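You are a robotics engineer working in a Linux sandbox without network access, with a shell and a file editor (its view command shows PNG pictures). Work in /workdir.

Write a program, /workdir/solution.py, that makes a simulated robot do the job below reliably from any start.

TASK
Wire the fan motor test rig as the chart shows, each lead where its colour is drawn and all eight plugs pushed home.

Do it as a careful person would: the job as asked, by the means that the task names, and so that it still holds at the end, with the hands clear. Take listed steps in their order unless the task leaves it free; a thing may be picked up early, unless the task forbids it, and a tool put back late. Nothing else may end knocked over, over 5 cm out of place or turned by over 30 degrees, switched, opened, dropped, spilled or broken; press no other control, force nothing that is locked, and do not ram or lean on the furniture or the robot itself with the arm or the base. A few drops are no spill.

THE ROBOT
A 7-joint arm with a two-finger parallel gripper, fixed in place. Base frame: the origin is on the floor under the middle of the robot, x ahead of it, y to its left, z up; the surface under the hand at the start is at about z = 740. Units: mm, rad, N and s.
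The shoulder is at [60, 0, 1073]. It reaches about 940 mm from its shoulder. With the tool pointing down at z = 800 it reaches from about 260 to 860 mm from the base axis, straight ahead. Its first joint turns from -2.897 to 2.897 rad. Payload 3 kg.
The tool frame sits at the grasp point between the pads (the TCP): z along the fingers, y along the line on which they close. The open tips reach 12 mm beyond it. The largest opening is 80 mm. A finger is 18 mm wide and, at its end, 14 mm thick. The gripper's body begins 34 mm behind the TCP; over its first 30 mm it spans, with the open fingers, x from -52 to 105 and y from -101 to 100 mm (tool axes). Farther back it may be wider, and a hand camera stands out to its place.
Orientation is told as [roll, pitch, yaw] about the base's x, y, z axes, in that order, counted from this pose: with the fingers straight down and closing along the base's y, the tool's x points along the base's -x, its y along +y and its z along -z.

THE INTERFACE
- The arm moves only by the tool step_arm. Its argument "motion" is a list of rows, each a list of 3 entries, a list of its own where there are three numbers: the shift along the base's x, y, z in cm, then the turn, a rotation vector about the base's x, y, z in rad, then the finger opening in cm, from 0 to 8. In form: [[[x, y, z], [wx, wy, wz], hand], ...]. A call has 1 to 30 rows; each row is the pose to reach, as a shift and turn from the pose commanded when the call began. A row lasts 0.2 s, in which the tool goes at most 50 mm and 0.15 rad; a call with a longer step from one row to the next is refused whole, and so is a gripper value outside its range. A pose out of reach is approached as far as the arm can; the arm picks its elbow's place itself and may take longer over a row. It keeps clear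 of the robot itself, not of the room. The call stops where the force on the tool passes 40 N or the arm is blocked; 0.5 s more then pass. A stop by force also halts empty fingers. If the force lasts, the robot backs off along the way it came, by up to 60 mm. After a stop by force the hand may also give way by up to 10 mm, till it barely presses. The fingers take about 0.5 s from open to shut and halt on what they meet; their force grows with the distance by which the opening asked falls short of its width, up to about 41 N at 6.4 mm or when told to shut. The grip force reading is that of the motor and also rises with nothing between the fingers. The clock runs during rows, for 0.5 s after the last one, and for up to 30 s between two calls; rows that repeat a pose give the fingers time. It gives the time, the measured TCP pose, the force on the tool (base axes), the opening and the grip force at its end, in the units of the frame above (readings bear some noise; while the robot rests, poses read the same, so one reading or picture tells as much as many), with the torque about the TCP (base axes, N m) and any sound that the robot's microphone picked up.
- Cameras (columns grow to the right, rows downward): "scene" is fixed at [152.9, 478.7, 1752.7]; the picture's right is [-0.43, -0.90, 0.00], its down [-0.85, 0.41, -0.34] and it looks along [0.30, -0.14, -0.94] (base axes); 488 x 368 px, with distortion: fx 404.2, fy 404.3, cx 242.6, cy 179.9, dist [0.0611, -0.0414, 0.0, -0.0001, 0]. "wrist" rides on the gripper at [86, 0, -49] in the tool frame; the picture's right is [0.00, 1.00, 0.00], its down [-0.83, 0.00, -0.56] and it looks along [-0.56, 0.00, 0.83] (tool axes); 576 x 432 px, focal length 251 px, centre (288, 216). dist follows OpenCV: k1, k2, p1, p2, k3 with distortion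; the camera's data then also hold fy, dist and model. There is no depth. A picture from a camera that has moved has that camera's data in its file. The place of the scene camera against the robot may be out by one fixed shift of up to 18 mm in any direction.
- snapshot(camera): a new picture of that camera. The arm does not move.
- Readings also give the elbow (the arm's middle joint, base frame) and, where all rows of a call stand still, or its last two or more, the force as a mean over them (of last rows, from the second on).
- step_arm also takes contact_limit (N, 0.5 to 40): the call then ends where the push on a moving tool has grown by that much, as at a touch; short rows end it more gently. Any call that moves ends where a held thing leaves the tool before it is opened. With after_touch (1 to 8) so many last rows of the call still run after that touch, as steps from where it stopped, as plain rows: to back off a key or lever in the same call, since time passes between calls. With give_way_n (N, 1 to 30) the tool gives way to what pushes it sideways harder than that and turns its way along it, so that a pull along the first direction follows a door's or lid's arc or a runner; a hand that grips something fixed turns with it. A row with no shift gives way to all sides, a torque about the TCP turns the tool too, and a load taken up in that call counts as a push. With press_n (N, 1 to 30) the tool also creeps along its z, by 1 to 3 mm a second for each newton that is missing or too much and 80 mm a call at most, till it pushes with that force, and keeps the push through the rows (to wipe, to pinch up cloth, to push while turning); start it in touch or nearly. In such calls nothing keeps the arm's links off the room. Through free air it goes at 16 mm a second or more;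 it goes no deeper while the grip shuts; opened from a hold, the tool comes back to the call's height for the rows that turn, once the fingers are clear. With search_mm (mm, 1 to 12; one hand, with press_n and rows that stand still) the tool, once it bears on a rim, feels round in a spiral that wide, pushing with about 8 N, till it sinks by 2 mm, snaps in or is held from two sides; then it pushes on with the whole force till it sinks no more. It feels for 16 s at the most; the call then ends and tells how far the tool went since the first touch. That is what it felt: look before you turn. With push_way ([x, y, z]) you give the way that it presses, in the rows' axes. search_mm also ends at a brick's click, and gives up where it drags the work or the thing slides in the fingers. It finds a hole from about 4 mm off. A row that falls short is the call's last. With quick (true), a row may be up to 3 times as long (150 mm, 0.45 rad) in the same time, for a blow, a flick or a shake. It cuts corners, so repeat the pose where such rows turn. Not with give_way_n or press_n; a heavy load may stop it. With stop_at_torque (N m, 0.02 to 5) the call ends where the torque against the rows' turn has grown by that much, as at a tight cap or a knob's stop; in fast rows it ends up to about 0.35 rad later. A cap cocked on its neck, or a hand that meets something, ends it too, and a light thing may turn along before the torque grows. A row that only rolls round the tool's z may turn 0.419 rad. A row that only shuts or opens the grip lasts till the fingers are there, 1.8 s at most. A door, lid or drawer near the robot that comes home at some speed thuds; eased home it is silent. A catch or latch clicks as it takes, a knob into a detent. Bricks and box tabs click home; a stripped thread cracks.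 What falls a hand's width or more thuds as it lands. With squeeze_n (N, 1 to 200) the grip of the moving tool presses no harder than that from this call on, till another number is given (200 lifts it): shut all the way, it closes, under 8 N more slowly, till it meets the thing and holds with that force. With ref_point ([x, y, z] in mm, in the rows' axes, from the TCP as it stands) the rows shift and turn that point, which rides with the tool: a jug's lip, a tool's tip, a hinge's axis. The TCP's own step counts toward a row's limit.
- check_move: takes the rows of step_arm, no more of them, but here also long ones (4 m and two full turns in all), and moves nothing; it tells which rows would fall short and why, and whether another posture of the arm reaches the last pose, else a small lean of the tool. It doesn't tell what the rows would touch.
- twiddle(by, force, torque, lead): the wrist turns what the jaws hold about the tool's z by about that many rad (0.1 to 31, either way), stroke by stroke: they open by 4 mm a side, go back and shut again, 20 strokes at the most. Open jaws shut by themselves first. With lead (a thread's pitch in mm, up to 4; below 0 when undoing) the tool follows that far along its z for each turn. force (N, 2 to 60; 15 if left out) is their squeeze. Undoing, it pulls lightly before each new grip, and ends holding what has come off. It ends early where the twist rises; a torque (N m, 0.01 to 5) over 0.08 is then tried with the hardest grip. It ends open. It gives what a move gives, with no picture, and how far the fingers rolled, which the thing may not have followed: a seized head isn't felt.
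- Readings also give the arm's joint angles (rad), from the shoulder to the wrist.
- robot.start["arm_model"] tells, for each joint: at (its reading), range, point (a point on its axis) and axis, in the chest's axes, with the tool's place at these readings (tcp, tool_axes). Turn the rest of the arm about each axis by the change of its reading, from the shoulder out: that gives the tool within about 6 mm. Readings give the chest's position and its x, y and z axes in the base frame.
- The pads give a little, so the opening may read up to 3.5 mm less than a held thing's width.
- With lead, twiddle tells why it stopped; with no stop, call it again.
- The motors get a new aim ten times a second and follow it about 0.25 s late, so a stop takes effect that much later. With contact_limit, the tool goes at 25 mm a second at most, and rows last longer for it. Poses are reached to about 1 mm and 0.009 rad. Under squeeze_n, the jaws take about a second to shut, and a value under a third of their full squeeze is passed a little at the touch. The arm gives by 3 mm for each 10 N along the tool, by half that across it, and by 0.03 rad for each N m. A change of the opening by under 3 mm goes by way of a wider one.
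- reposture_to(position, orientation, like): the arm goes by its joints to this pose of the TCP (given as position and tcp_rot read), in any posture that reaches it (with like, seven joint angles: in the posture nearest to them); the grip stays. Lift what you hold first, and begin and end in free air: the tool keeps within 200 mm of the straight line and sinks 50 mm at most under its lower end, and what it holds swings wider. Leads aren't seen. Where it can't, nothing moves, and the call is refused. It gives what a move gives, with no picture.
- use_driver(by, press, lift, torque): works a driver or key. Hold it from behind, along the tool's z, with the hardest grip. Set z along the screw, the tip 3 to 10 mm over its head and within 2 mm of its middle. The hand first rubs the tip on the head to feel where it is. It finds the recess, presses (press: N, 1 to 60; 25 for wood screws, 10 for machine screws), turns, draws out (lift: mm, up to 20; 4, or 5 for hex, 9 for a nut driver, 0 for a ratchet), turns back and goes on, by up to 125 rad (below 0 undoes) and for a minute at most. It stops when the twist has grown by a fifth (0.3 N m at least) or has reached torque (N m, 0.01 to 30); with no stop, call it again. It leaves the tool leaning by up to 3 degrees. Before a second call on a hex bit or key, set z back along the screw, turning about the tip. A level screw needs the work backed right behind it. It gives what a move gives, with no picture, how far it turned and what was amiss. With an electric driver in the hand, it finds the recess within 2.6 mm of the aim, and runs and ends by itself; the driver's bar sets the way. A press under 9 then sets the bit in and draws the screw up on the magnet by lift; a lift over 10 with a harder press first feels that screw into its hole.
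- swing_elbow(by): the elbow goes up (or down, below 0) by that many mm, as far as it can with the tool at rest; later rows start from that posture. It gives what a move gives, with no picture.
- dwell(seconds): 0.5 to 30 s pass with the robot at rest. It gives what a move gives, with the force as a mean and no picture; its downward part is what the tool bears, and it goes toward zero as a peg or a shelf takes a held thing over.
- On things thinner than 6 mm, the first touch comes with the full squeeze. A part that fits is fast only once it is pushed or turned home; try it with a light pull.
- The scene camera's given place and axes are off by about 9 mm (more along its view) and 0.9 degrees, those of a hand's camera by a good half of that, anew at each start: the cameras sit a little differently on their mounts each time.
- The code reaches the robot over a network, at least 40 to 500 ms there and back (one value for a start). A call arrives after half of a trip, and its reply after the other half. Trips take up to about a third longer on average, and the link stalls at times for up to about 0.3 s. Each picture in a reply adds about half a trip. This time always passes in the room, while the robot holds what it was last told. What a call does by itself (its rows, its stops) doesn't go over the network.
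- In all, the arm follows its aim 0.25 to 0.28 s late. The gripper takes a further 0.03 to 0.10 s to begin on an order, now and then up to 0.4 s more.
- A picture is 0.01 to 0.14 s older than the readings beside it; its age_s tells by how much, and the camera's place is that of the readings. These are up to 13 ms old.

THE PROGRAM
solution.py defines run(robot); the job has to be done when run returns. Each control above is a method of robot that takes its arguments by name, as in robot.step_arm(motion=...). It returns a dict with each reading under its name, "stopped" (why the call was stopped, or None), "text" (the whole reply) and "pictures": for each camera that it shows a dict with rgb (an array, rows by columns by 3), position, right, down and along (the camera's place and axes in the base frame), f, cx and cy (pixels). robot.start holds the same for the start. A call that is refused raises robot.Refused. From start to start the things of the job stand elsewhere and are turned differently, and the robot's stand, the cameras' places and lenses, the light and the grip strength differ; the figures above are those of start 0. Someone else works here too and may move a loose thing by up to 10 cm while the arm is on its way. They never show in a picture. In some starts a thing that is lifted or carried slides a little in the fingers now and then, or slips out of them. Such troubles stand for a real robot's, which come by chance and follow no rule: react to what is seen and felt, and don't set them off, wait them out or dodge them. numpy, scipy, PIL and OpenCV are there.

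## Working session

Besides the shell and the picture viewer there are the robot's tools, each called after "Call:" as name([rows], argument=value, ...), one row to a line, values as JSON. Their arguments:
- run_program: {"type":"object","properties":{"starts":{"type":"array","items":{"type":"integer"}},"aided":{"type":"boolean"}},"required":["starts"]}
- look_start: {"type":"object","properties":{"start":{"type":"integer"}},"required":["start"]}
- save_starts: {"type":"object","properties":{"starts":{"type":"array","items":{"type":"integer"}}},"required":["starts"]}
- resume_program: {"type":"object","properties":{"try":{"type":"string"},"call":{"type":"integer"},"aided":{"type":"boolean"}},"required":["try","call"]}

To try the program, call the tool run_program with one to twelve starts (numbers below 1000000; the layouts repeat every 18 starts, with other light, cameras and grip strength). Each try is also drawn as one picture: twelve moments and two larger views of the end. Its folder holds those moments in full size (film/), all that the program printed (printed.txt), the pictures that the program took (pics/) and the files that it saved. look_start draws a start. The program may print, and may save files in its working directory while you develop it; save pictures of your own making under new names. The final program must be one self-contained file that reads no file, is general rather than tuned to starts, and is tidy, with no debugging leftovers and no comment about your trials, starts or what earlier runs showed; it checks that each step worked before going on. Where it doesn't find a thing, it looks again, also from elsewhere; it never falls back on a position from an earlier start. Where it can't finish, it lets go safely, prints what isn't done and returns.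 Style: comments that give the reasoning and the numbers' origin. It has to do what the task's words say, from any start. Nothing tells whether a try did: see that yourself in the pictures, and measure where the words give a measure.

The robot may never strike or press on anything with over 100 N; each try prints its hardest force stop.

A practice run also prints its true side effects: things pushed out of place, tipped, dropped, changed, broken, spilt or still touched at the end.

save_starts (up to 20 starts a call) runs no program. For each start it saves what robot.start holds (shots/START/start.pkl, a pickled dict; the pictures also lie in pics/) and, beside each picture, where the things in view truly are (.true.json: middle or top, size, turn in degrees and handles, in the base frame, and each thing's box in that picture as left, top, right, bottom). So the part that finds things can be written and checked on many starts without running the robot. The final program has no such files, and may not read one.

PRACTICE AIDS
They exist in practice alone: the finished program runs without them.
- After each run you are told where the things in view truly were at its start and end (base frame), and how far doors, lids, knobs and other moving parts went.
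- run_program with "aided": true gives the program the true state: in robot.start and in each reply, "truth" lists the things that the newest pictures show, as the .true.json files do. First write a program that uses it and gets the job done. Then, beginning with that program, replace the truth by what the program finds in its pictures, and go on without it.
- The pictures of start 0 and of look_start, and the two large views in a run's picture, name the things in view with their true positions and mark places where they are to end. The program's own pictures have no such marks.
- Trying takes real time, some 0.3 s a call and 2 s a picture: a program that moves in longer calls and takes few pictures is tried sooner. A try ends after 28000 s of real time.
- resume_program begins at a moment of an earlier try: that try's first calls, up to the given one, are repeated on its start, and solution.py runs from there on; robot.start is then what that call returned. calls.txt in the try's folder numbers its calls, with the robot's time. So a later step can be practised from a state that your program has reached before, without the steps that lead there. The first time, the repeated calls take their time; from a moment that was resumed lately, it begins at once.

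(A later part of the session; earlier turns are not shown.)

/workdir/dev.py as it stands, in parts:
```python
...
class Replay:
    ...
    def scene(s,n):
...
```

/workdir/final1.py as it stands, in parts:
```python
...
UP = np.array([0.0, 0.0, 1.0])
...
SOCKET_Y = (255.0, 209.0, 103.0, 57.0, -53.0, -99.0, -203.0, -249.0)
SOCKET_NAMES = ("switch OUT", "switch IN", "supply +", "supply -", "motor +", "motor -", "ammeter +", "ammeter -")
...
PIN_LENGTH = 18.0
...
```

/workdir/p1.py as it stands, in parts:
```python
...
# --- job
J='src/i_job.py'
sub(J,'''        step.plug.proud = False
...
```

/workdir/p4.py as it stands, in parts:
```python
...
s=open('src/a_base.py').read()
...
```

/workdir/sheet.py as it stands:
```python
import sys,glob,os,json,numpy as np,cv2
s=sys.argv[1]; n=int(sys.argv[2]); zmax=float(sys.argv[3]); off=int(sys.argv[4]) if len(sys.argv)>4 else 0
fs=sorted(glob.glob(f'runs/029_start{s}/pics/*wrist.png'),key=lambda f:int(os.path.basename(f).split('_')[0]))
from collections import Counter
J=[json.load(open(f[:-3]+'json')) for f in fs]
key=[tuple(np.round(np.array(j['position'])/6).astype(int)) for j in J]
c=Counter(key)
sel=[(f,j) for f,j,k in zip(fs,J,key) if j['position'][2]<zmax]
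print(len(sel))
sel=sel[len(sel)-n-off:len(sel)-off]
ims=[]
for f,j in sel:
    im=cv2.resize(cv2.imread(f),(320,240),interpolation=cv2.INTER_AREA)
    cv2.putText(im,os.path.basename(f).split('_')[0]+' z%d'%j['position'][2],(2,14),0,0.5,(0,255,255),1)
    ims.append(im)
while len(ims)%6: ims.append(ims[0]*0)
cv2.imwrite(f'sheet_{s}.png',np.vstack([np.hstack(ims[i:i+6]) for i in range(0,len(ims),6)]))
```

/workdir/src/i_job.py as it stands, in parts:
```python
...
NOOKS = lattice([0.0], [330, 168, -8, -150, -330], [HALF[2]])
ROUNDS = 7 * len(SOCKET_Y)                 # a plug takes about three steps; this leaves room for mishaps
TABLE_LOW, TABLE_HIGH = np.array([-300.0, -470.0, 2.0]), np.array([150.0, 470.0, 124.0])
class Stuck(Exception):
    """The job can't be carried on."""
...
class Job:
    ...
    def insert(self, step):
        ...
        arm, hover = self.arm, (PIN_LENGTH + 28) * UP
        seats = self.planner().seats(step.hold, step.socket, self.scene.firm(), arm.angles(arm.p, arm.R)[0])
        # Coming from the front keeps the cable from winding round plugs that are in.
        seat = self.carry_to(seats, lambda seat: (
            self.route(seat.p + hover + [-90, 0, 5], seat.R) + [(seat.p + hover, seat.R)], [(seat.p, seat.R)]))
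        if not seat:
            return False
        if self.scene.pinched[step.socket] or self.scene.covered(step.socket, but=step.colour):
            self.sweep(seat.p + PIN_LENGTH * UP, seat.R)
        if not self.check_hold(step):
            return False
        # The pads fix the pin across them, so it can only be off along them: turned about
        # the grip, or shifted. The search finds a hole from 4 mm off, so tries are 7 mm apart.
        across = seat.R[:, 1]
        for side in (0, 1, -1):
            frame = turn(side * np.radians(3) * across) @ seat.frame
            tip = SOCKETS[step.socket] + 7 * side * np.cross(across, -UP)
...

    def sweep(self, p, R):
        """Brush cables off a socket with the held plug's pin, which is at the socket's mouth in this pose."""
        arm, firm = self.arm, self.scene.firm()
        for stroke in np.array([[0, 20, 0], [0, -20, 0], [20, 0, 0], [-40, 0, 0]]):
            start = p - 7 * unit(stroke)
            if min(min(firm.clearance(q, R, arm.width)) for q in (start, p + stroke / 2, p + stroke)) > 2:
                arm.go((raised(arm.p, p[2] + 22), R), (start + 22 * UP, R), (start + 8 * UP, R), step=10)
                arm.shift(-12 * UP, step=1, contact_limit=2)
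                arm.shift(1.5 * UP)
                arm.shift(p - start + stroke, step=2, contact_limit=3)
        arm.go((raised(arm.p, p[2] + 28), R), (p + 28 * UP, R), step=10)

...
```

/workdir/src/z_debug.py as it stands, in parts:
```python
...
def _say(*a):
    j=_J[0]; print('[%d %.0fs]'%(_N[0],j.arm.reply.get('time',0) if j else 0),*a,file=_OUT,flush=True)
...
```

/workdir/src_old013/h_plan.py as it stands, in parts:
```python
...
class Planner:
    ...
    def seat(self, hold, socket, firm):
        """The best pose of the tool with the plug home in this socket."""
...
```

View /workdir/sheet_210.png

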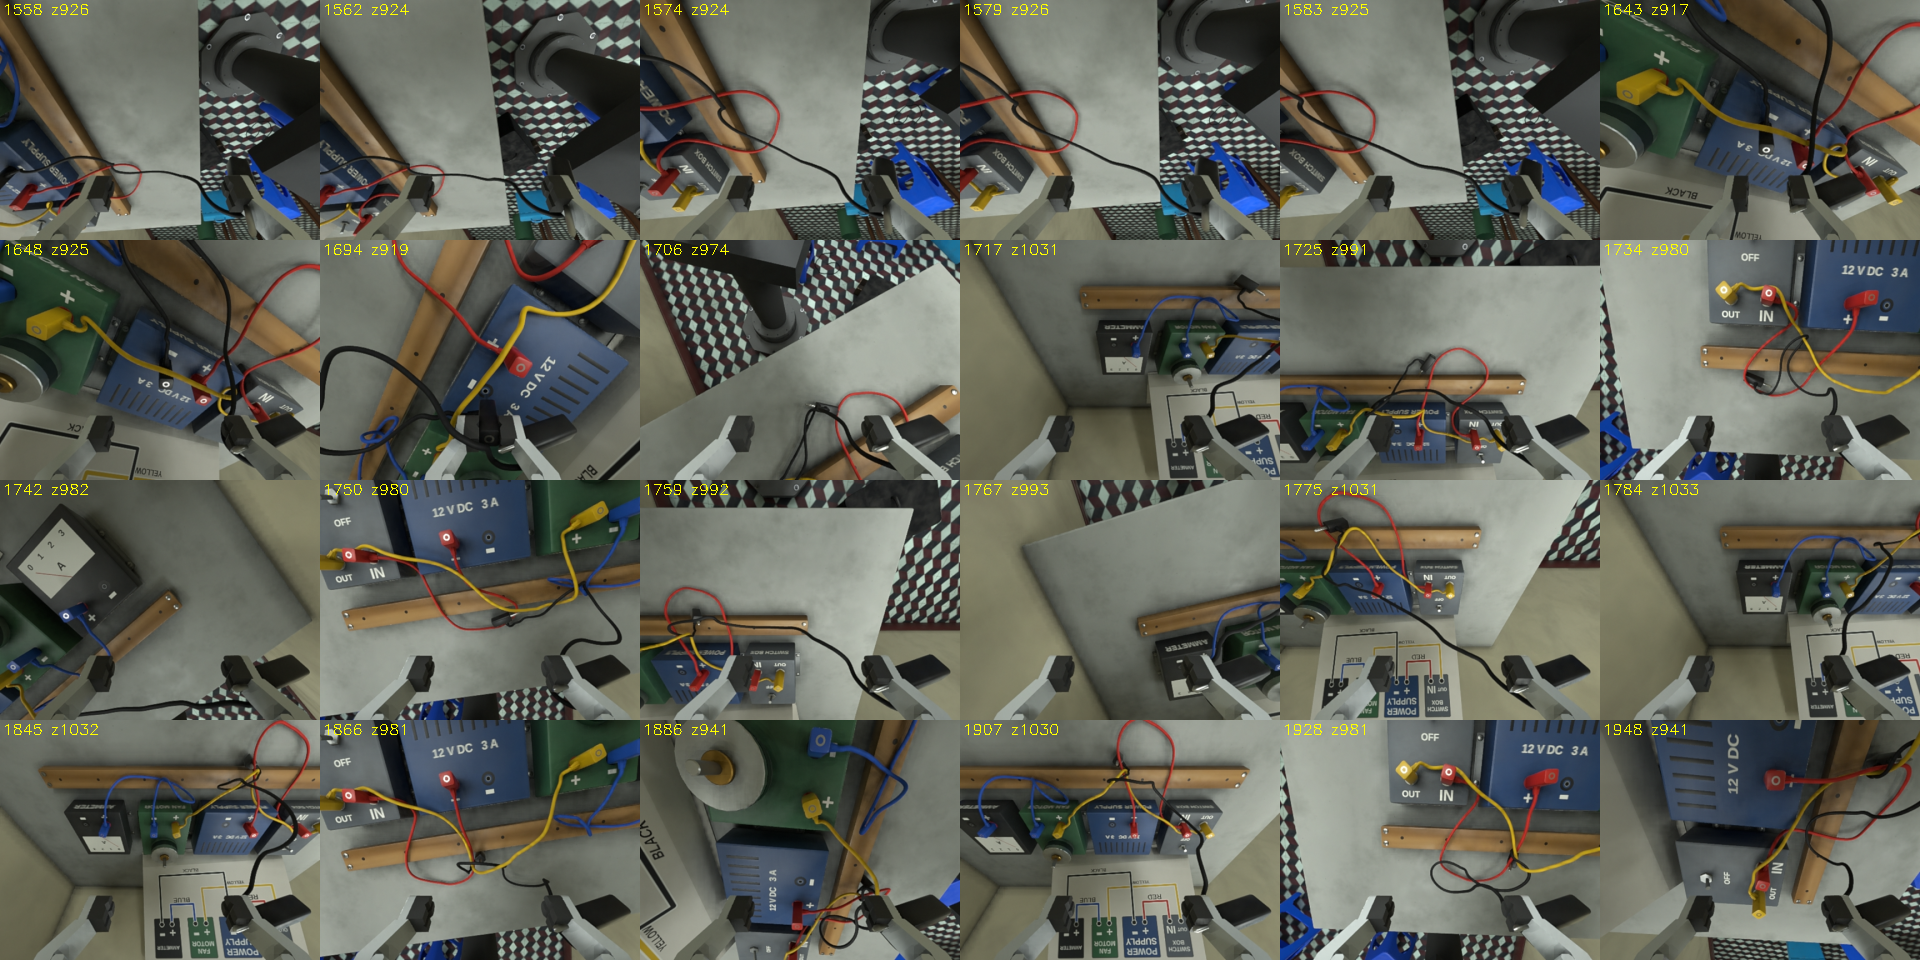

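View /workdir/sheet_209.png

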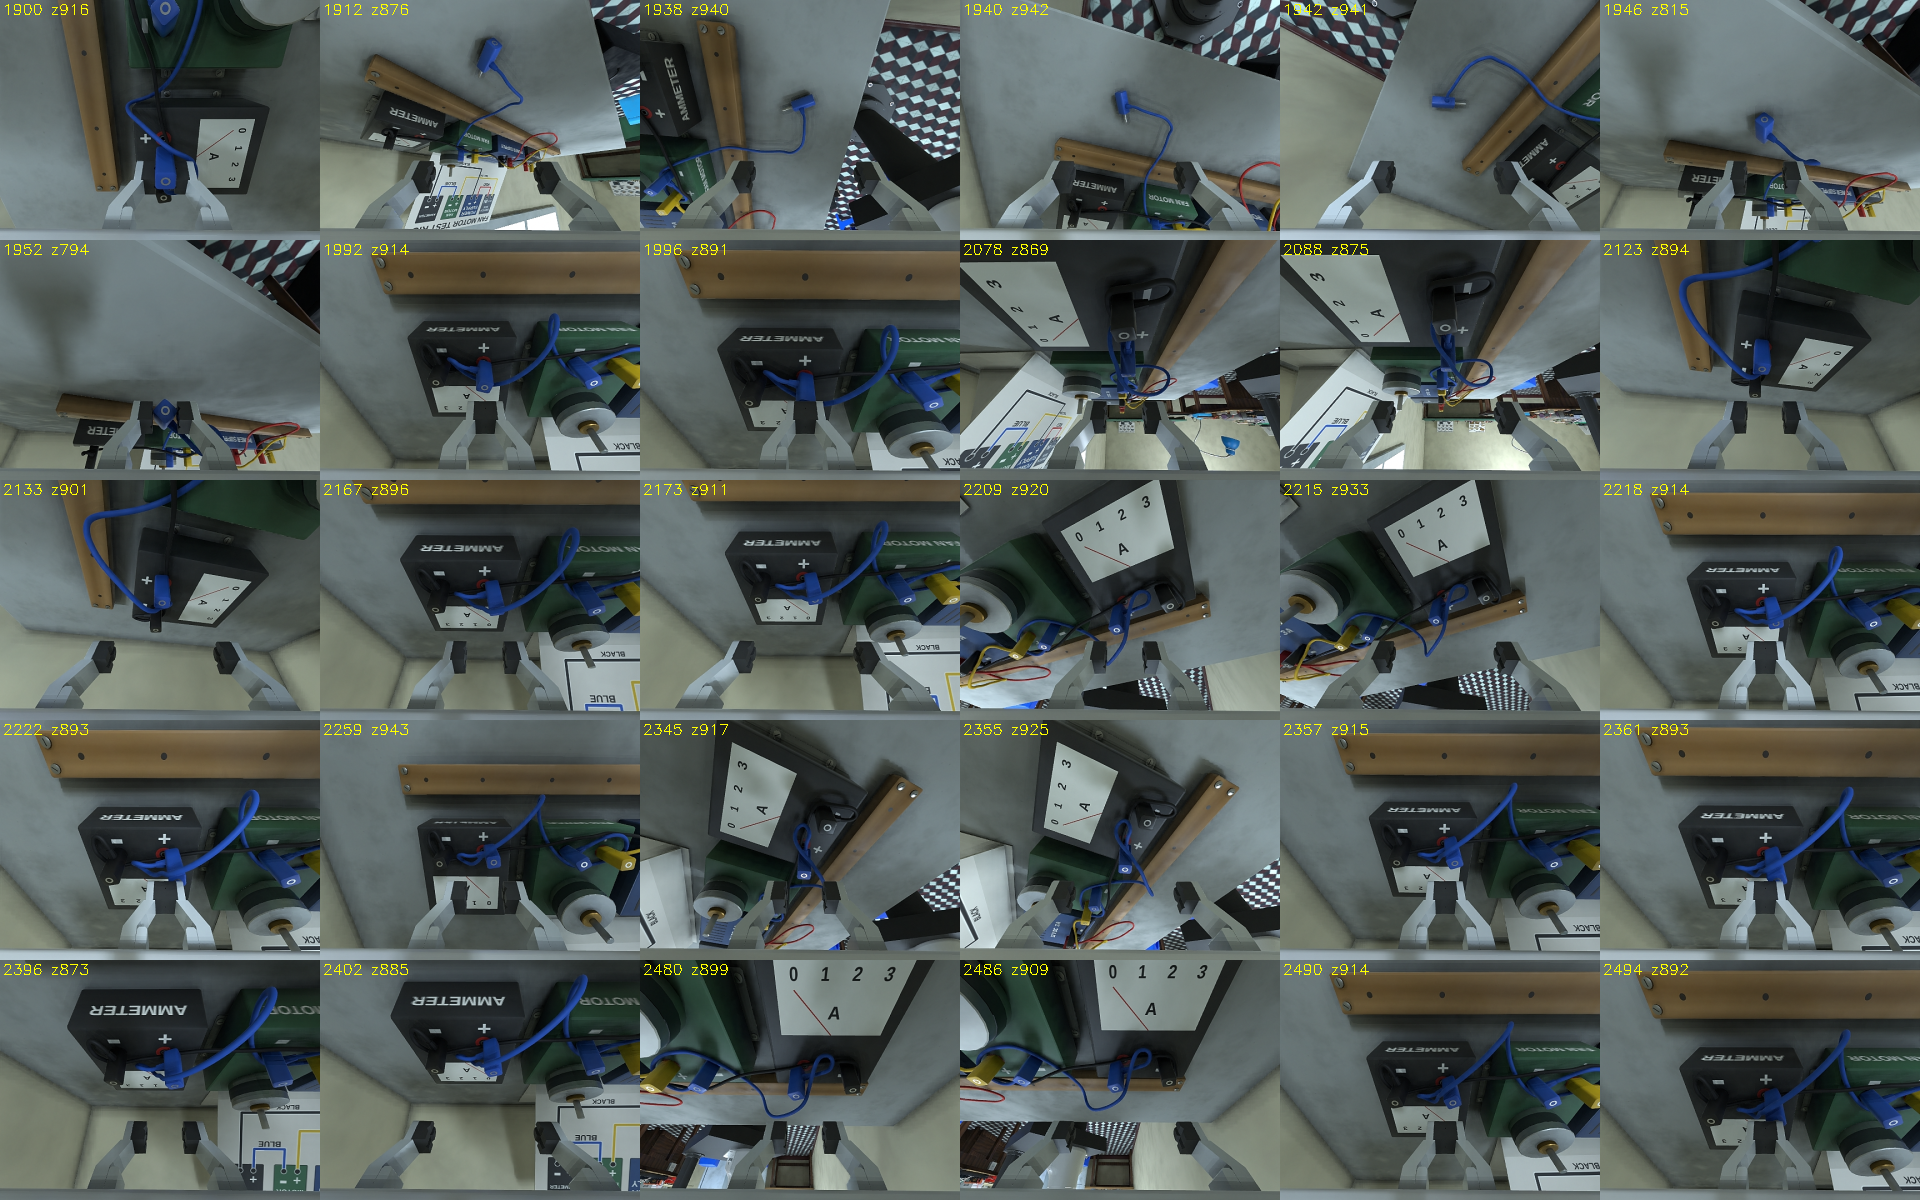

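```bash
cd /workdir; for d in runs/029_* runs/028_* runs/019_* runs/02[01245]_*; do echo "$d $(date -u -r $d +%d_%H:%M:%S) $(tail -1 $d/calls.txt) $(ls $d/pics | wc -l)"; done; sed -n 1,137p src/z_debug.py | cut -c1-150 | head -140; cat build.sh
```

```text
runs/029_start199 23_10:54:40 1954 3923.3 s step_arm 1254
runs/029_start200 23_11:10:49 2239 5060.4 s step_arm 1552
runs/029_start201 23_10:37:43 1512 2896.1 s step_arm 1020
runs/029_start202 23_10:59:41 1941 4235.5 s step_arm 1328
runs/029_start203 23_11:34:53 2798 5870.1 s step_arm 1980
runs/029_start204 23_10:35:16 1484 2941.4 s step_arm 980
runs/029_start205 23_12:09:18 3504 7593.0 s step_arm 2334
runs/029_start206 23_11:55:10 3291 6532.5 s step_arm 2328
runs/029_start207 23_10:45:09 1609 3232.4 s step_arm 1054
runs/029_start208 23_10:51:05 1735 3610.8 s step_arm 1208
runs/029_start209 23_11:38:45 3214 6618.4 s step_arm 2134
runs/029_start210 23_11:16:26 1891 4278.8 s step_arm 1318
runs/028_start109 23_08:44:52 3437 6868.0 s step_arm 3252
runs/028_start113 23_06:58:17 103 205.1 s step_arm 64
runs/028_start131 23_06:57:34 77 161.9 s step_arm 64
runs/028_start149 23_06:59:27 121 225.4 s step_arm 66
runs/028_start167 23_06:59:53 124 214.1 s step_arm 68
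runs/028_start185 23_06:58:42 95 208.8 s step_arm 66
runs/019_start5 22_20:17:47 355 740.1 s step_arm 30
runs/020_start9 22_20:43:57 1040 2012.6 s step_arm 40
runs/021_start5 22_21:00:05 358 744.2 s step_arm 30
runs/022_start9 22_21:08:04 1151 2231.8 s step_arm 126
runs/024_start17 23_00:20:25 185 472.6 s step_arm 4
runs/025_start9 23_00:51:08 574 1297.7 s step_arm 212

import time as _time, pickle as _pickle, traceback as _tb
np.set_printoptions(precision=1, suppress=True, linewidth=200)
_T0=_time.time(); _LOG=[]; _J=[None]; _N=[0]; _TRUTH={}; _OUT=open('log.txt','w'); _RT={}
_BGR=dict(red=(40,40,255),yellow=(0,210,230),blue=(255,110,30),black=(0,0,0))
def _say(*a):
    j=_J[0]; print('[%d %.0fs]'%(_N[0],j.arm.reply.get('time',0) if j else 0),*a,file=_OUT,flush=True)
class _Robot:
    def __init__(s,r): s._r=r; s.start=r.start; s.Refused=r.Refused
    def __getattr__(s,n):
        f=getattr(s._r,n)
        def g(**k):
            t=_time.time(); r=f(**k); _N[0]+=1; e=_RT.setdefault(n,[0,0]); e[0]+=1; e[1]+=_time.time()-t
            if r.get('truth'): _TRUTH['t']=r['truth']
            if n=='step_arm' and (r['stopped'] or 'heard' in r['text']) and 'press_n' not in k:
                _say('   stop:','CONTACT' if 'changed by as much' in (r['stopped'] or '') else (r['stopped'] or '')[:70],r.get('heard',''),'F',r['forc
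            if n=='check_move' and 'would fall short' in r: _say('   check:',r['text'][:300].replace('\n',' '))
            return r
        return g
def _desc(s):
    if not s: return '-'
    arm=_J[0].arm
    h,t,_=arm.angles(s.p,s.R); o='%s %s c%.1f at%s h%d t%d'%(s.kind,s.colour,s.cost,np.round(s.at).astype(int),np.degrees(h),np.degrees(np.linalg.norm
    if s.kind!='fetch': o+=' a%d q%.2f s%.1f'%(round(np.degrees(slant_of(s.hold))),s.plug.quality,s.plug.sure)
    if s.kind=='connect': o+=' sock%d'%s.socket
    if s.kind=='fetch': o+=' hang%d(hid%d) end%s pz%.1f spot%s'%(s.hang,s.end.hidden,np.round(s.end.at).astype(int),s.p[2],s.spot[:2])
    return o
def _true(colour):
    rig=_J[0].arm.rig
    return [((np.array(o['centre'])-[*rig.t[:2],740])@rig.R,o['tilt']) for o in _TRUTH.get('t',[]) if o['name'].startswith(colour) and 'plug' in o['na
def _err(plug):
    T=_true(plug.colour)
    if not T: return ''
    c,t=min(T,key=lambda x:np.linalg.norm(x[0]-plug.at(9,4.5,0)))
    return 'err%s dt%d'%(plug.at(9,4.5,0)-c,np.degrees(np.arccos(np.clip(-plug.axis[2],-1,1)))-t)
def _draw(j,step=None):
    im=np.full((460,950,3),235,'u1'); f=lambda p:tuple(int(x) for x in (475-p[1],155-p[0]))
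    for n,b in SOLIDS.items():
        a=np.array(b).T; cv2.rectangle(im,f(a[0]),f(a[1]),(150,190,150),1)
    for y in SOCKET_Y: cv2.circle(im,f([0,y]),3,(150,190,150),1)
    for c,P in j.scene.clouds.items():
        P=P[np.argsort(P[:,2])]; k=np.minimum(P[:,2:]/130,.7); col=np.array(_BGR[c])*(1-k)+k*np.array((255,255,255) if c!='black' else (255,0,255))
        u,v=np.clip(475-P[:,1],0,948).astype(int),np.clip(155-P[:,0],0,458).astype(int)
        for a in (0,1):
            for b in (0,1): im[v+a,u+b]=col
    for p in j.scene.all_plugs():
        col=(0,160,0) if p.known else (160,160,160)
        cv2.line(im,f(p.at(-17,0,0)),f(p.tip),col,2); cv2.line(im,f(p.at(6,0,0)),f(p.at(6,16,0)),col,2)
    if step:
        for sgn in (-1,1): cv2.line(im,f(step.p+step.R@[-9,sgn*12,5]),f(step.p+step.R@[9,sgn*12,5]),(255,0,255),3)
        to=step.spot if step.kind=='fetch' else SOCKETS[step.socket] if step.kind=='connect' else step.p
        cv2.arrowedLine(im,f(step.p),f(to),(255,0,255),1,tipLength=0.05)
        if step.kind=='fetch': cv2.line(im,f(to),f(step.rest),(255,0,255),1)
    cv2.putText(im,'%d %s'%(_N[0],step.kind if step else ''),(10,25),0,.8,(0,0,0),2)
    cv2.imwrite('plan%04d.png'%_N[0],im)
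def _wrap(cls,name,before=None,after=None):
    f=getattr(cls,name)
    def g(s,*a,**k):
        try:
            if before: before(s,*a,**k)
        except Exception: _say('HOOK',name,_tb.format_exc()[-200:])
        r=f(s,*a,**k)
        try:
            if after: after(s,r,*a,**k)
        except Exception: _say('HOOK',name,_tb.format_exc()[-200:])
        return r
    setattr(cls,name,g)
_SUM=[]
def _state(j):
    return dict(rig=j.arm.rig.pose,mount=j.arm.mount,clouds={c:P.astype('i2') for c,P in j.scene.clouds.items()},failures=list(j.failures),detours=dic
      loose=[(p.colour,p.centre,p.R,p.quality,p.sure) for p in j.scene.loose],seated={k:(p.colour,p.centre,p.R,p.quality,p.sure) for k,p in j.scene.se
def _b(s,step):
    _say('STEP',_desc(step),_err(step.plug) if step.kind!='fetch' else ''); _draw(s,step); _LOG.append(('state',_N[0],_state(s))); _SUM.append('%s%s'%
def _a(s,r,step):
    _say('  ->',r,'q',np.array(s.arm.reply['joint angles'])); _SUM[-1]+='' if r else '!%d'%_N[0]
for _n in ('fetch','lay_out','connect','pull_out'): _wrap(Job,_n,_b,_a)
_wrap(Planner,'choose',None,lambda s,r,like=None:_say('rough' if like is None else 'fine ',_desc(r)) if like is None or r is None or np.linalg.norm(r.
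_wrap(Job,'take',None,lambda s,r,step,*a:_say('  take',r,'w',s.arm.width,'off',s.arm.measured()[0]-step.p))
_wrap(Job,'unwind',lambda s:_say('  unwind',s.arm.p,np.array(s.arm.reply['joint angles'])))
_wrap(Job,'set_down',lambda s,*a:_say('  set_down',s.arm.p,'w',s.arm.width))
_wrap(Job,'sees',None,lambda s,r,*a:None if r else _say('  not seen'))
def _held(s,step):
    R=s.arm.R@step.hold[1].T; p=Plug(step.colour,s.arm.p-R@step.hold[0],R); T=_true(p.colour)
    if not T: return ''
    rig=s.arm.rig; o=min([o for o in _TRUTH['t'] if o['name'].startswith(p.colour) and 'plug' in o['name']],key=lambda o:np.linalg.norm((np.array(o['c
    return '%s dt%d'%(np.round((p.at(9,4.5,0)-(np.array(o['centre'])-[*rig.t[:2],740])@rig.R)@R).astype(int),np.degrees(np.arccos(np.clip(-p.axis[2],-
_ck=Job.check_hold
def _h(s,step):
    h0=step.hold; r=_ck(s,step); h1=step.hold; step.hold=h0; e0=_held(s,step); step.hold=h1
    _say('  held',r,'w',s.arm.width,e0,'>',_held(s,step),'' if e0 else 'fix%s a%d'%(h1[0]-h0[0],np.degrees(slant_of(h1)-slant_of(h0))))
    _LOG.append(('held',_N[0],step.colour,h0,s.arm.width,_TRUTH.get('t'))); return r
Job.check_hold=_h
_wrap(Job,'insert',None,lambda s,r,step:_say('  insert',r))
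_wrap(Job,'press_home',None,lambda s,r,k:_say('  HOME',k,r and s.scene.home(k),_HH[0],'light %.1f'%_HH[1],'true',[round(float(c[2]),1) for c,t in sum(
_HH=[0,0]
_wrap(Job,'draw_taut',lambda s,*a:_say('  TAUT'))
_wrap(Job,'arc_over',lambda s,*a:_say('  ARC'))
_cs=caught_side
def caught_side(v,plain):
    r=_cs(v,plain); n=int((plain[0]&(edge_strength(v)>.04)).sum())
    if n>35: _say('  CAUGHT' if r else '  edges',r,n)
    return r
_wrap(Job,'shed',lambda s,*a:_say('  SHED'))
_wrap(Job,'step_aside',lambda s,*a:_say('  ASIDE',a))
_wrap(Job,'draw_taut',None,lambda s,r,a:_say('  taut at %d'%np.linalg.norm(s.arm.p-a)))
_wrap(Job,'turn_to_front',None,lambda s,r,p:_say('  TWIST',r,'left %d'%np.degrees(np.arctan2(p.R[1,1],-p.R[0,1]))))
_wrap(Job,'sweep',lambda s,*a:_say('  SWEEP'))
_wrap(Job,'lay_plug',None,lambda s,r,step:_say('  laid',r,np.round(s.arm.p[:2]),'h%d'%np.degrees(s.arm.angles(s.arm.p,s.arm.R)[0])))
_wrap(Job,'carry_to',None,lambda s,r,places,f:_say('  carry_to FAILED',len(places)) if not r else _say('  seat h%d c%.1f'%(np.degrees(s.arm.angles(r.p
_wrap(Arm,'press',None,lambda s,r,f,**k:None if f<5 else _say('  P%d z%.1f F%d'%(f,s.p[2],s.reply['force'][2]),s.reply.get('heard',''),np.round(s.repl
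def _g(s,r,*poses,**k):
    if 'stop_at_torque' in k: _say('  torque',np.array(s.reply['torque'])*10,s.reply['stopped'])
    if k.get('contact_limit')==25: _HH[0]='%.1f F%d'%(s.measured()[0][2]-98.3,s.reply['force'][2])
    if not r and not s.reply['stopped']: _say('   short',s.p,'wanted',poses[-1][0] if poses else None,np.array(s.reply['joint angles']))
_wrap(Arm,'go',None,_g)
_wrap(Arm,'picture',None,lambda s,r:(_LOG.append(('pic',_N[0],s.width)),_HH.__setitem__(1,s.p[2]-98.3)))
_wrap(Scene,'update',None,lambda s,r,views,low,high:_LOG.append(('update',_N[0],len(views),low,high,_TRUTH.get('t'))))
_wrap(Job,'read_wiring',None,lambda s,r:_say('wiring',s.wiring))
_cal=calibrate
def calibrate(*a):
    r=_cal(*a); _say('agree',r[2]); return r
_init=Job.__init__
def _i(s,robot): _init(s,robot); _J[0]=s
Job.__init__=_i
_CAP=[99,99]
_pl=Job.look_closely
def _lc(s,p):
    if len(_SUM)>=_CAP[0] or sum('!' in x for x in _SUM)>=_CAP[1]: raise Stuck('cap')
    return _pl(s,p)
Job.look_closely=_lc
_run=run
def run(robot):
    try: _run(_Robot(robot))
    except Exception: print(_tb.format_exc()[-900:])
    j=_J[0]; _draw(j); _LOG.append(('state',_N[0],_state(j))); _pickle.dump(_LOG,open('log.pkl','wb'))
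    _say(_RT,_time.process_time())
    print('home',sum(j.scene.home(k) for k in range(8)),' '.join(_SUM),'| calls',_N[0],'sim %d real %d'%(j.arm.reply['time'],_time.time()-_T0))
#!/bin/bash
cd /workdir
python - "$@" <<'P'
import glob,sys
files=sorted(glob.glob('src/[a-y]_*.py'))+[f if f!='debug' else 'src/z_debug.py' for f in sys.argv[1:]]
open('solution.py','w').write('\n\n'.join(open(f).read().rstrip('\n')+'\n' for f in files))
P
python -c "import ast;ast.parse(open('solution.py').read())" && wc -l solution.py
```

```bash
cd /workdir && python - <<'E'
import glob,os,numpy as np,cv2
d='runs/029_start210/pics/'
ims=[cv2.resize(cv2.imread(d+'%d_wrist.png'%n)[250:432,330:576],None,fx=2.6,fy=2.6,interpolation=cv2.INTER_CUBIC) for n in (1558,1583,1648,1706,1767,1907)]
cv2.imwrite('z210.png',(255*(np.vstack([np.hstack(ims[:3]),np.hstack(ims[3:])])/255.)**0.6).astype('u1'))
E
sed -i 's/<zmax\]/<zmax]/' sheet.py; python sheet.py 210 24 945 12
```

```text
203
```

View /workdir/z210.png

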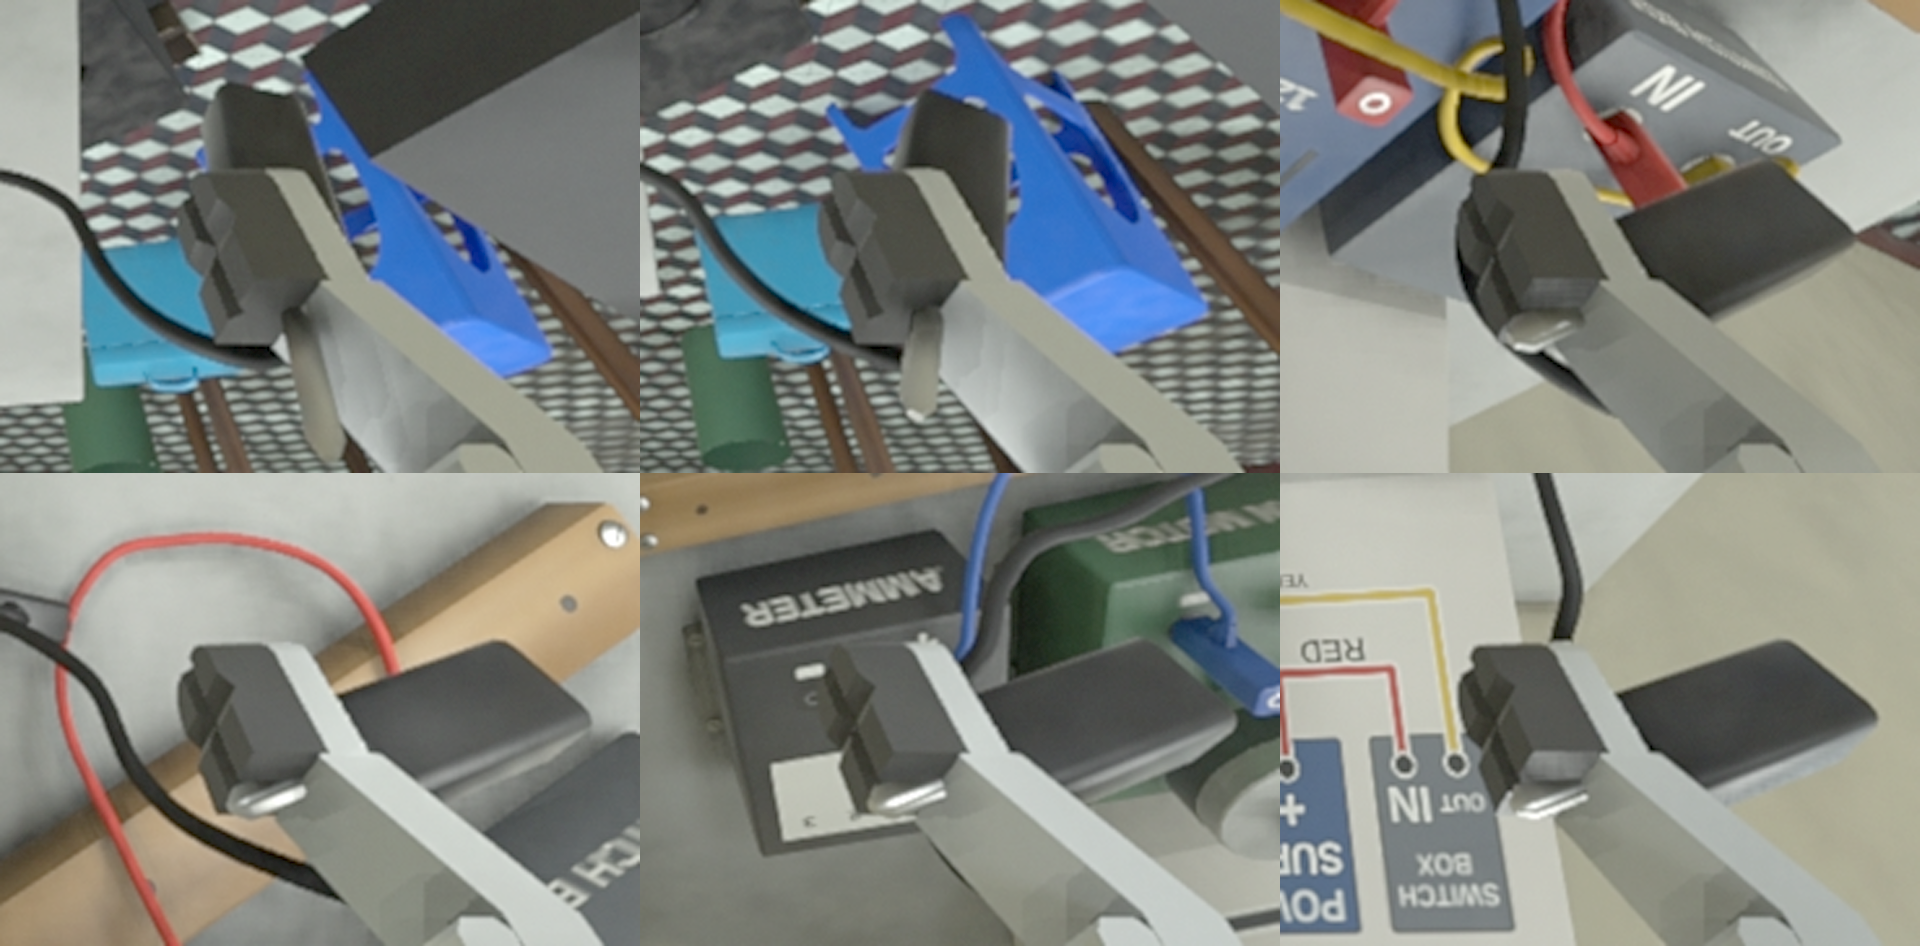

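```bash
cd /workdir && python - <<'E'
f='src/i_job.py'; s=open(f).read()
def sub(a,b):
    global s
    assert s.count(a)==1,(a,s.count(a)); s=s.replace(a,b)
sub("ROUNDS = 7 * len(SOCKET_Y)                 # a plug takes about three steps; this leaves room for mishaps",
    "ROUNDS = 14 * len(SOCKET_Y)                # a plug takes about three steps; this leaves room for tangles")
sub("self.sweep(seat.p + PIN_LENGTH * UP, seat.R)","self.sweep(step.socket, seat.p + PIN_LENGTH * UP, seat.R)")
sub("def sweep(self, p, R):","def sweep(self, socket, p, R):")
sub("""        for stroke in np.array([[0, 20, 0], [0, -20, 0], [20, 0, 0], [-40, 0, 0]]):
""","""        strokes = [[0, 20, 0], [0, -20, 0], [20, 0, 0], [-40, 0, 0]]
        # A cable that keeps springing back is pushed farther, but never towards the switch or the motor.
        more = 20 * min(self.scene.pinched[socket] - 1, 2)
        if more > 0:
            flat_top = SOCKET_NAMES[socket].startswith(("supply", "ammeter"))
            strokes += [[20 + more, 0, 0]] * flat_top + [[-40 - more, 0, 0]]
        for stroke in np.array(strokes):
""")
open(f,'w').write(s)
E
grep -n "sweep" src/*.py mock*.py | cut -c1-140
./build.sh && diff final1.py solution.py; cp solution.py final2.py
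cat > x_sweep.py <<'E'
_sw=Job.sweep
def _sweep(s,k,p,R):
    old=s.scene.pinched[k]; s.scene.pinched[k]=3; w=s.arm.width; n=_N[0]
    _sw(s,k,p,R); s.scene.pinched[k]=old; _say('  LONG sweep',SOCKET_NAMES[k],'calls',_N[0]-n,'w',w,s.arm.width)
Job.sweep=_sweep
_ins=Job.insert
def _insert(s,step):
    s.scene.covered=lambda *a,**k: True
    try: return _ins(s,step)
    finally: del s.scene.covered
Job.insert=_insert
_ns=Job.next_step
def _next(s):
    if _time.time()-_T0>1380: raise Stuck('time cap')
    return _ns(s)
Job.next_step=_next
E
./build.sh debug x_sweep.py; sed -n 867,880p final2.py
```

```text
src/i_job.py:408:            self.sweep(step.socket, seat.p + PIN_LENGTH * UP, seat.R)
src/i_job.py:452:    def sweep(self, socket, p, R):
src/z_debug.py:107:_wrap(Job,'sweep',lambda s,*a:_say('  SWEEP'))
2246 solution.py
1600c1600
< ROUNDS = 7 * len(SOCKET_Y)                 # a plug takes about three steps; this leaves room for mishaps
---
> ROUNDS = 14 * len(SOCKET_Y)                # a plug takes about three steps; this leaves room for tangles
1994c1994
<             self.sweep(seat.p + PIN_LENGTH * UP, seat.R)
---
>             self.sweep(step.socket, seat.p + PIN_LENGTH * UP, seat.R)
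2038c2038
<     def sweep(self, p, R):
---
>     def sweep(self, socket, p, R):
2041c2041,2047
<         for stroke in np.array([[0, 20, 0], [0, -20, 0], [20, 0, 0], [-40, 0, 0]]):
---
>         strokes = [[0, 20, 0], [0, -20, 0], [20, 0, 0], [-40, 0, 0]]
>         # A cable that keeps springing back is pushed farther, but never towards the switch or the motor.
>         more = 20 * min(self.scene.pinched[socket] - 1, 2)
>         if more > 0:
>             flat_top = SOCKET_NAMES[socket].startswith(("supply", "ammeter"))
>             strokes += [[20 + more, 0, 0]] * flat_top + [[-40 - more, 0, 0]]
>         for stroke in np.array(strokes):
2403 solution.py
class Arm:
    """Moves the tool and takes pictures; all poses are in the rig's frame."""

    def __init__(self, robot):
        self.robot, self.reply = robot, robot.start
        self.opening, self.mount = 80.0, np.zeros(6)
        self.use(Rig(0, 0, 0, 0))

    def use(self, rig):
        self.rig, self.bias = rig, np.zeros(3)
        self.shoulder = (SHOULDER - rig.t) @ rig.R
        self.p, self.R = self.measured()

    def measured(self):
```

Call:
resume_program(try="029_start204", call=2, aided=false)

```text
start 204: the program ran to its end; ended at 1194 s after 578 calls; force stops 1, the hardest at 40 N; side effects: none; picture: runs/030_start204/film.png
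truly, at the start (base frame, mm): red test lead middle [311.0, 472.0, 765.0]; red plug middle [405.0, 429.0, 766.0], turned -74.0 degrees; red plug middle [294.0, 541.0, 747.0], turned -129.0 degrees; yellow test lead middle [353.0, 361.0, 755.0]; yellow plug middle [372.0, 500.0, 766.0], turned -5.0 degrees; yellow plug middle [494.0, 342.0, 766.0], turned -48.0 degrees; blue test lead middle [601.0, 108.0, 753.0]; blue plug middle [709.0, 120.0, 748.0], turned -130.0 degrees; blue plug middle [628.0, 174.0, 770.0], turned -45.0 degrees; black test lead middle [449.0, 247.0, 755.0]; black plug middle [471.0, 303.0, 770.0], turned -45.0 degrees; black plug middle [563.0, 262.0, 767.0], turned 171.0 degrees
truly, at the end (base frame, mm): red test lead middle [324.0, 475.0, 774.0]; red plug middle [427.0, 467.0, 800.0], turned -52.0 degrees; red plug middle [295.0, 540.0, 747.0], turned -134.0 degrees; yellow test lead middle [192.0, 439.0, 768.0]; yellow plug middle [360.0, 476.0, 754.0], turned 11.0 degrees; yellow plug middle [131.0, 521.0, 752.0], turned 130.0 degrees; blue test lead middle [554.0, 129.0, 751.0]; blue plug middle [626.0, 71.0, 747.0], turned 173.0 degrees; blue plug middle [474.0, 174.0, 749.0], turned 36.0 degrees; black test lead middle [540.0, 284.0, 782.0]; black plug middle [460.0, 434.0, 800.0], turned -44.0 degrees; black plug middle [676.0, 218.0, 800.0], turned -45.0 degrees
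Not done, because time cap. No plug is home in: switch OUT, switch IN, motor +, motor -, ammeter +
home 3 Cyel!97 Cbla Fblu Cred Lblu Fbla Cbla | calls 578 sim 1193 real 1489
```

```bash
cd /workdir && cp final2.py solution.py && grep -v "^\S* \S* rough\|edges" runs/030_start204/log.txt | cut -c1-150 | grep -A22 "STEP connect" | grep -v "fine \|STEP fetch\|STEP lay" | head -110
```

```text
[45 95s] STEP connect yellow c-0.5 at[-41 -33  36] h-1 t7 a0 q0.75 s2.6 sock4 
[52 109s]   take True w 13.4 off [-0.2  0.9  0.4]
[55 112s]   held True w 13.4  >  fix[0. 0. 0.] a0
[58 122s]   seat h0 c0.0
[58 122s]   SWEEP
[60 123s]    stop: CONTACT  F [1.0, 0.6, 1.2] w 13.4
[64 131s]    stop: CONTACT  F [0.5, 0.6, 0.0] w 13.4
[68 140s]    stop: CONTACT  F [0.0, -0.1, -0.1] w 13.4
[72 148s]    stop: CONTACT  F [-0.2, 0.0, 0.5] w 13.4
[76 159s]    stop: CONTACT  F [-0.3, -0.5, 0.5] w 13.4
[80 174s]   LONG sweep motor + calls 22 w 13.4 13.4
[82 176s]   held True w 13.4  >  fix[0. 0. 0.] a0
[84 177s]    stop: CONTACT  F [0.0, 0.6, -0.1] w 13.4
[85 197s]   P15 z88.7 F6  [ -2  -4 -11]
[86 200s]   P28 z64.5 F2  
[88 206s]   insert False
[93 229s]    stop: CONTACT  F [-0.2, -0.3, 1.0] w 13.4
[97 239s]   laid True [-193.  345.] h104
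[97 239s]   -> False q [ 1.1  0.5  0.6  2.  -0.9  1.4 -0.4]
[135 303s] STEP connect black c-0.8 at[-88 -47  40] h3 t5 a0 q0.51 s2.4 sock3 
[142 317s]   take True w 13.4 off [0.2 0.4 0.6]
[145 319s]   held True w 13.4  >  fix[0. 0. 0.] a0
[148 331s]   seat h0 c0.0
[148 331s]   SWEEP
[150 332s]    stop: CONTACT  F [-1.0, 0.0, 0.1] w 13.4
[154 341s]    stop: CONTACT  F [-0.1, 0.5, 1.0] w 13.4
[158 349s]    stop: CONTACT  F [-0.8, -0.2, 0.4] w 13.4
[162 358s]    stop: CONTACT  F [0.3, 0.2, 0.1] w 13.4
[166 369s]    stop: CONTACT  F [0.7, 0.6, 0.3] w 13.4
[171 383s]    stop: CONTACT  F [0.5, 0.3, 0.9] w 13.4
[175 399s]   LONG sweep supply - calls 27 w 13.4 13.4
[177 400s]   held True w 13.4  >  fix[0. 0. 0.] a0
[179 402s]    stop: CONTACT  F [-1.0, -0.1, 0.0] w 13.4
[180 415s]   P15 z81.4 F1 snap [  0  -1 -18]
[186 425s]   TWIST False left 0
[193 435s]   HOME 3 True -0.5 F18 light -0.4 true []
[193 435s]   insert True
[193 435s]   -> True q [ 0.6  0.4  0.3  2.1 -0.2  0.7  0.2]
[240 517s]   take True w 3.3 off [ 0.1 -0.5 -0.5]
[242 535s]   set_down [-202.8 -122.4   30. ] w 3.3
[247 544s]   -> True q [ 0.3  0.   0.1  2.7  0.   0.5 -0.6]
[281 599s] STEP connect red c1.4 at[-43  90  37] h176 t11 a-15 q0.74 s2.2 sock2 
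[289 617s]   take True w 13.9 off [ 0.  -0.2  0.6]
[292 620s]   held True w 13.9  >  fix[0. 0. 0.] a0
[295 629s]   seat h174 c0.0
[295 629s]   SWEEP
[297 631s]    stop: CONTACT  F [-0.8, 0.1, -0.3] w 13.8
[301 639s]    stop: CONTACT  F [0.0, -0.1, 0.2] w 13.8
[305 647s]    stop: CONTACT  F [0.6, -0.2, 0.2] w 13.8
[309 658s]    stop: CONTACT  F [-1.4, -0.2, 0.1] w 13.8
[314 671s]    stop: CONTACT  F [-1.0, 0.0, 0.1] w 13.8
[318 686s]   LONG sweep supply + calls 23 w 13.8 13.8
[320 688s]   held True w 13.8  >  fix[-2.6  3.   0.1] a0
[322 689s]    stop: CONTACT  F [-0.4, 0.1, -0.2] w 13.8
[323 696s]   P15 z80.3 F2  [ -1  -1 -13]
[324 698s]   P28 z75.1 F27 snap 
[331 709s]   TWIST False left 6
[339 725s]   HOME 2 True -0.5 F16 light -0.3 true []
[339 725s]   insert True
[339 725s]   -> True q [ 0.9  0.4  0.   2.  -0.   0.7  0.1]
[378 791s]   take True w 13.4 off [0.3 0.2 0.1]
[381 794s]   held True w 13.4  >  fix[0. 0. 0.] a0
[390 820s]   laid True [-173. -292.] h-104
--
[474 979s] STEP connect black c2.1 at[-219  -33   11] h40 t6 a-76 q0.57 s1.4 sock7 
[481 993s]   take True w 13.7 off [-0.3 -1.  -0.1]
[484 996s]   held True w 13.7  >  fix[0. 0. 0.] a0
[488 1015s]   seat h-150 c2.2
[488 1015s]   SWEEP
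[490 1016s]    stop: CONTACT  F [-0.1, 0.1, 1.0] w 13.7
[494 1025s]    stop: CONTACT  F [0.7, -1.1, 0.6] w 13.7
[498 1034s]    stop: CONTACT  F [-0.5, 0.0, 0.3] w 13.7
[502 1045s]    stop: CONTACT  F [0.4, 0.0, 0.5] w 13.7
[507 1060s]    stop: CONTACT  F [0.4, -0.4, -0.4] w 13.7
[511 1076s]   LONG sweep ammeter - calls 23 w 13.7 13.7
[513 1077s]   held True w 13.7  >  fix[0. 0. 0.] a0
[515 1079s]    stop: CONTACT  F [0.6, 0.3, -0.4] w 13.7
[516 1088s]   P15 z82.9 F0 snap [ 0  1 -6]
[522 1098s]   unwind [  -1.6 -250.1  134.3] [0.  0.6 0.1 1.9 1.7 1.1 0.6]
[531 1114s]   take True w 13.5 off [-0.7  0.2  0.2]
[532 1116s]   torque [ 0.1 -1.  -0.2] None
[536 1122s]   TWIST True left 0
[536 1122s]   TWIST False left 0
[543 1133s]   HOME 7 True -0.3 F15 light -0.3 true []
[543 1133s]   insert True
[543 1133s]   -> True q [ 0.4  0.6 -0.   1.8  0.   0.8 -0.5]
[578 1194s] {'step_arm': [393, 1146.108636379242], 'snapshot': [169, 159.91250681877136], 'check_move': [14, 5.7399582862854], 'reposture_to': [2, 2.7
```

View /workdir/runs/030_start204/film.png

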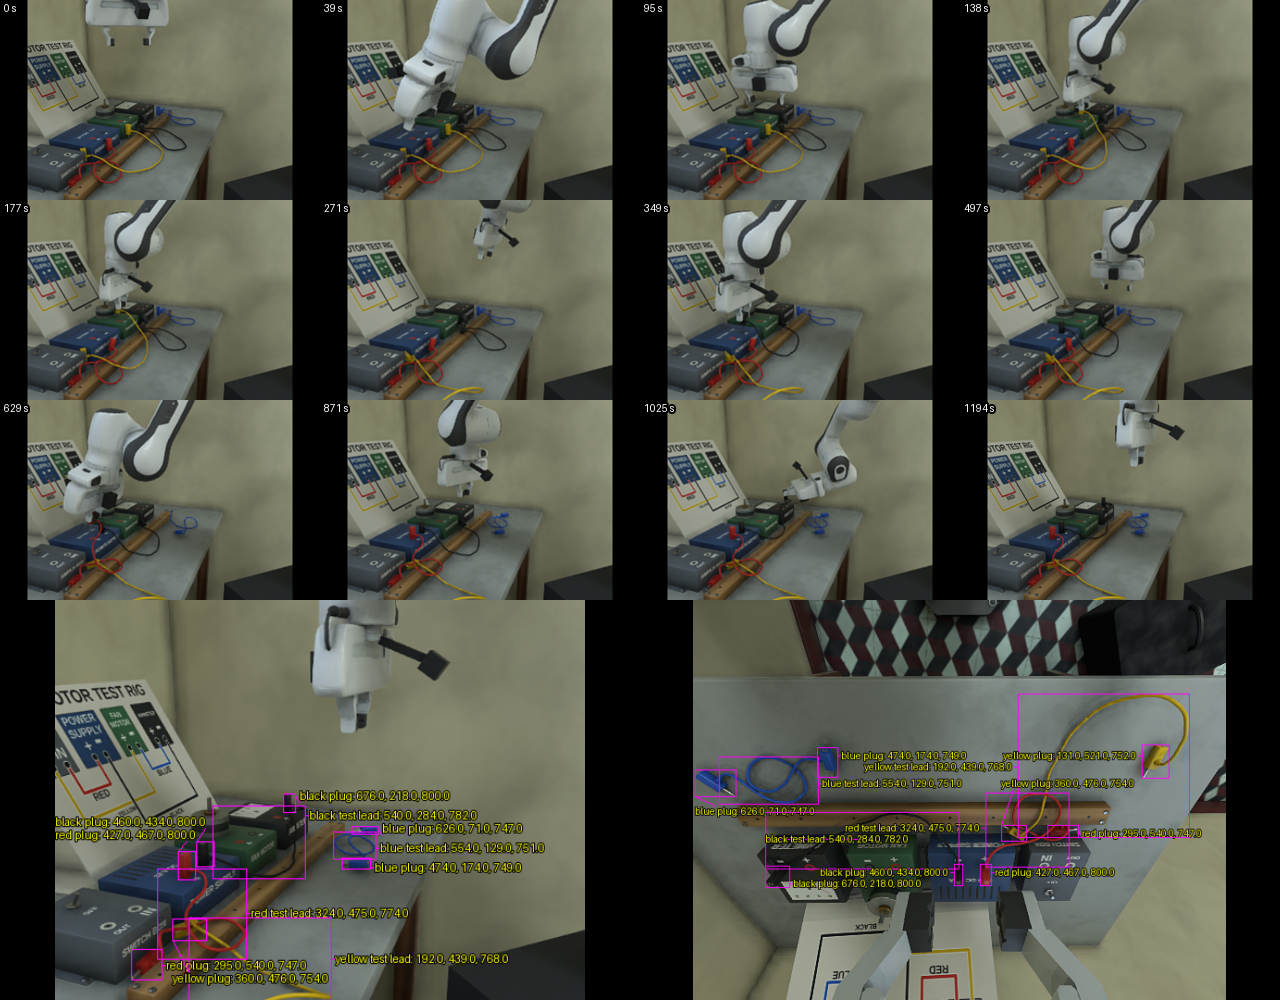

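```bash
cd /workdir && grep -B4 -A2 "stop:" runs/030_start204/log.txt | grep -v "CONTACT" | grep -B3 -A2 "stop:" | cut -c1-170; ./build.sh && cmp solution.py final2.py && echo clean; grep -c "_say\|pickle\|open(\|truth" solution.py; awk 'length>120' solution.py | wc -l; python -c "
import solution; print(solution.ROUNDS, callable(solution.run))"
```

```text
2246 solution.py
clean
0
0
112 True
```

```bash
cd /workdir && grep -n "stop:" runs/030_start204/log.txt | grep -v "CONTACT" | cut -c1-170; grep -n "F[23][0-9]\|F \[[^]]*[0-9][0-9]\." runs/030_start204/log.txt | cut -c1-150; sed -n 1,30p runs/030_start204/log.txt | cut -c1-130 | tail -14
```

```text
63:[324 698s]   P28 z75.1 F27 snap 
[85 197s]   P15 z88.7 F6  [ -2  -4 -11]
[86 200s]   P28 z64.5 F2  
[88 206s]   insert False
[93 229s]    stop: CONTACT  F [-0.2, -0.3, 1.0] w 13.4
[97 239s]   laid True [-193.  345.] h104
[97 239s]   -> False q [ 1.1  0.5  0.6  2.  -0.9  1.4 -0.4]
[129 278s] rough connect black c-0.6 at[-88 -47  40] h6 t5 a0 q0.47 s1.8 sock3
[135 303s] STEP connect black c-0.8 at[-88 -47  40] h3 t5 a0 q0.51 s2.4 sock3 
[142 317s]   take True w 13.4 off [0.2 0.4 0.6]
[145 319s]   held True w 13.4  >  fix[0. 0. 0.] a0
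[148 331s]   seat h0 c0.0
[148 331s]   SWEEP
[150 332s]    stop: CONTACT  F [-1.0, 0.0, 0.1] w 13.4
[154 341s]    stop: CONTACT  F [-0.1, 0.5, 1.0] w 13.4
```

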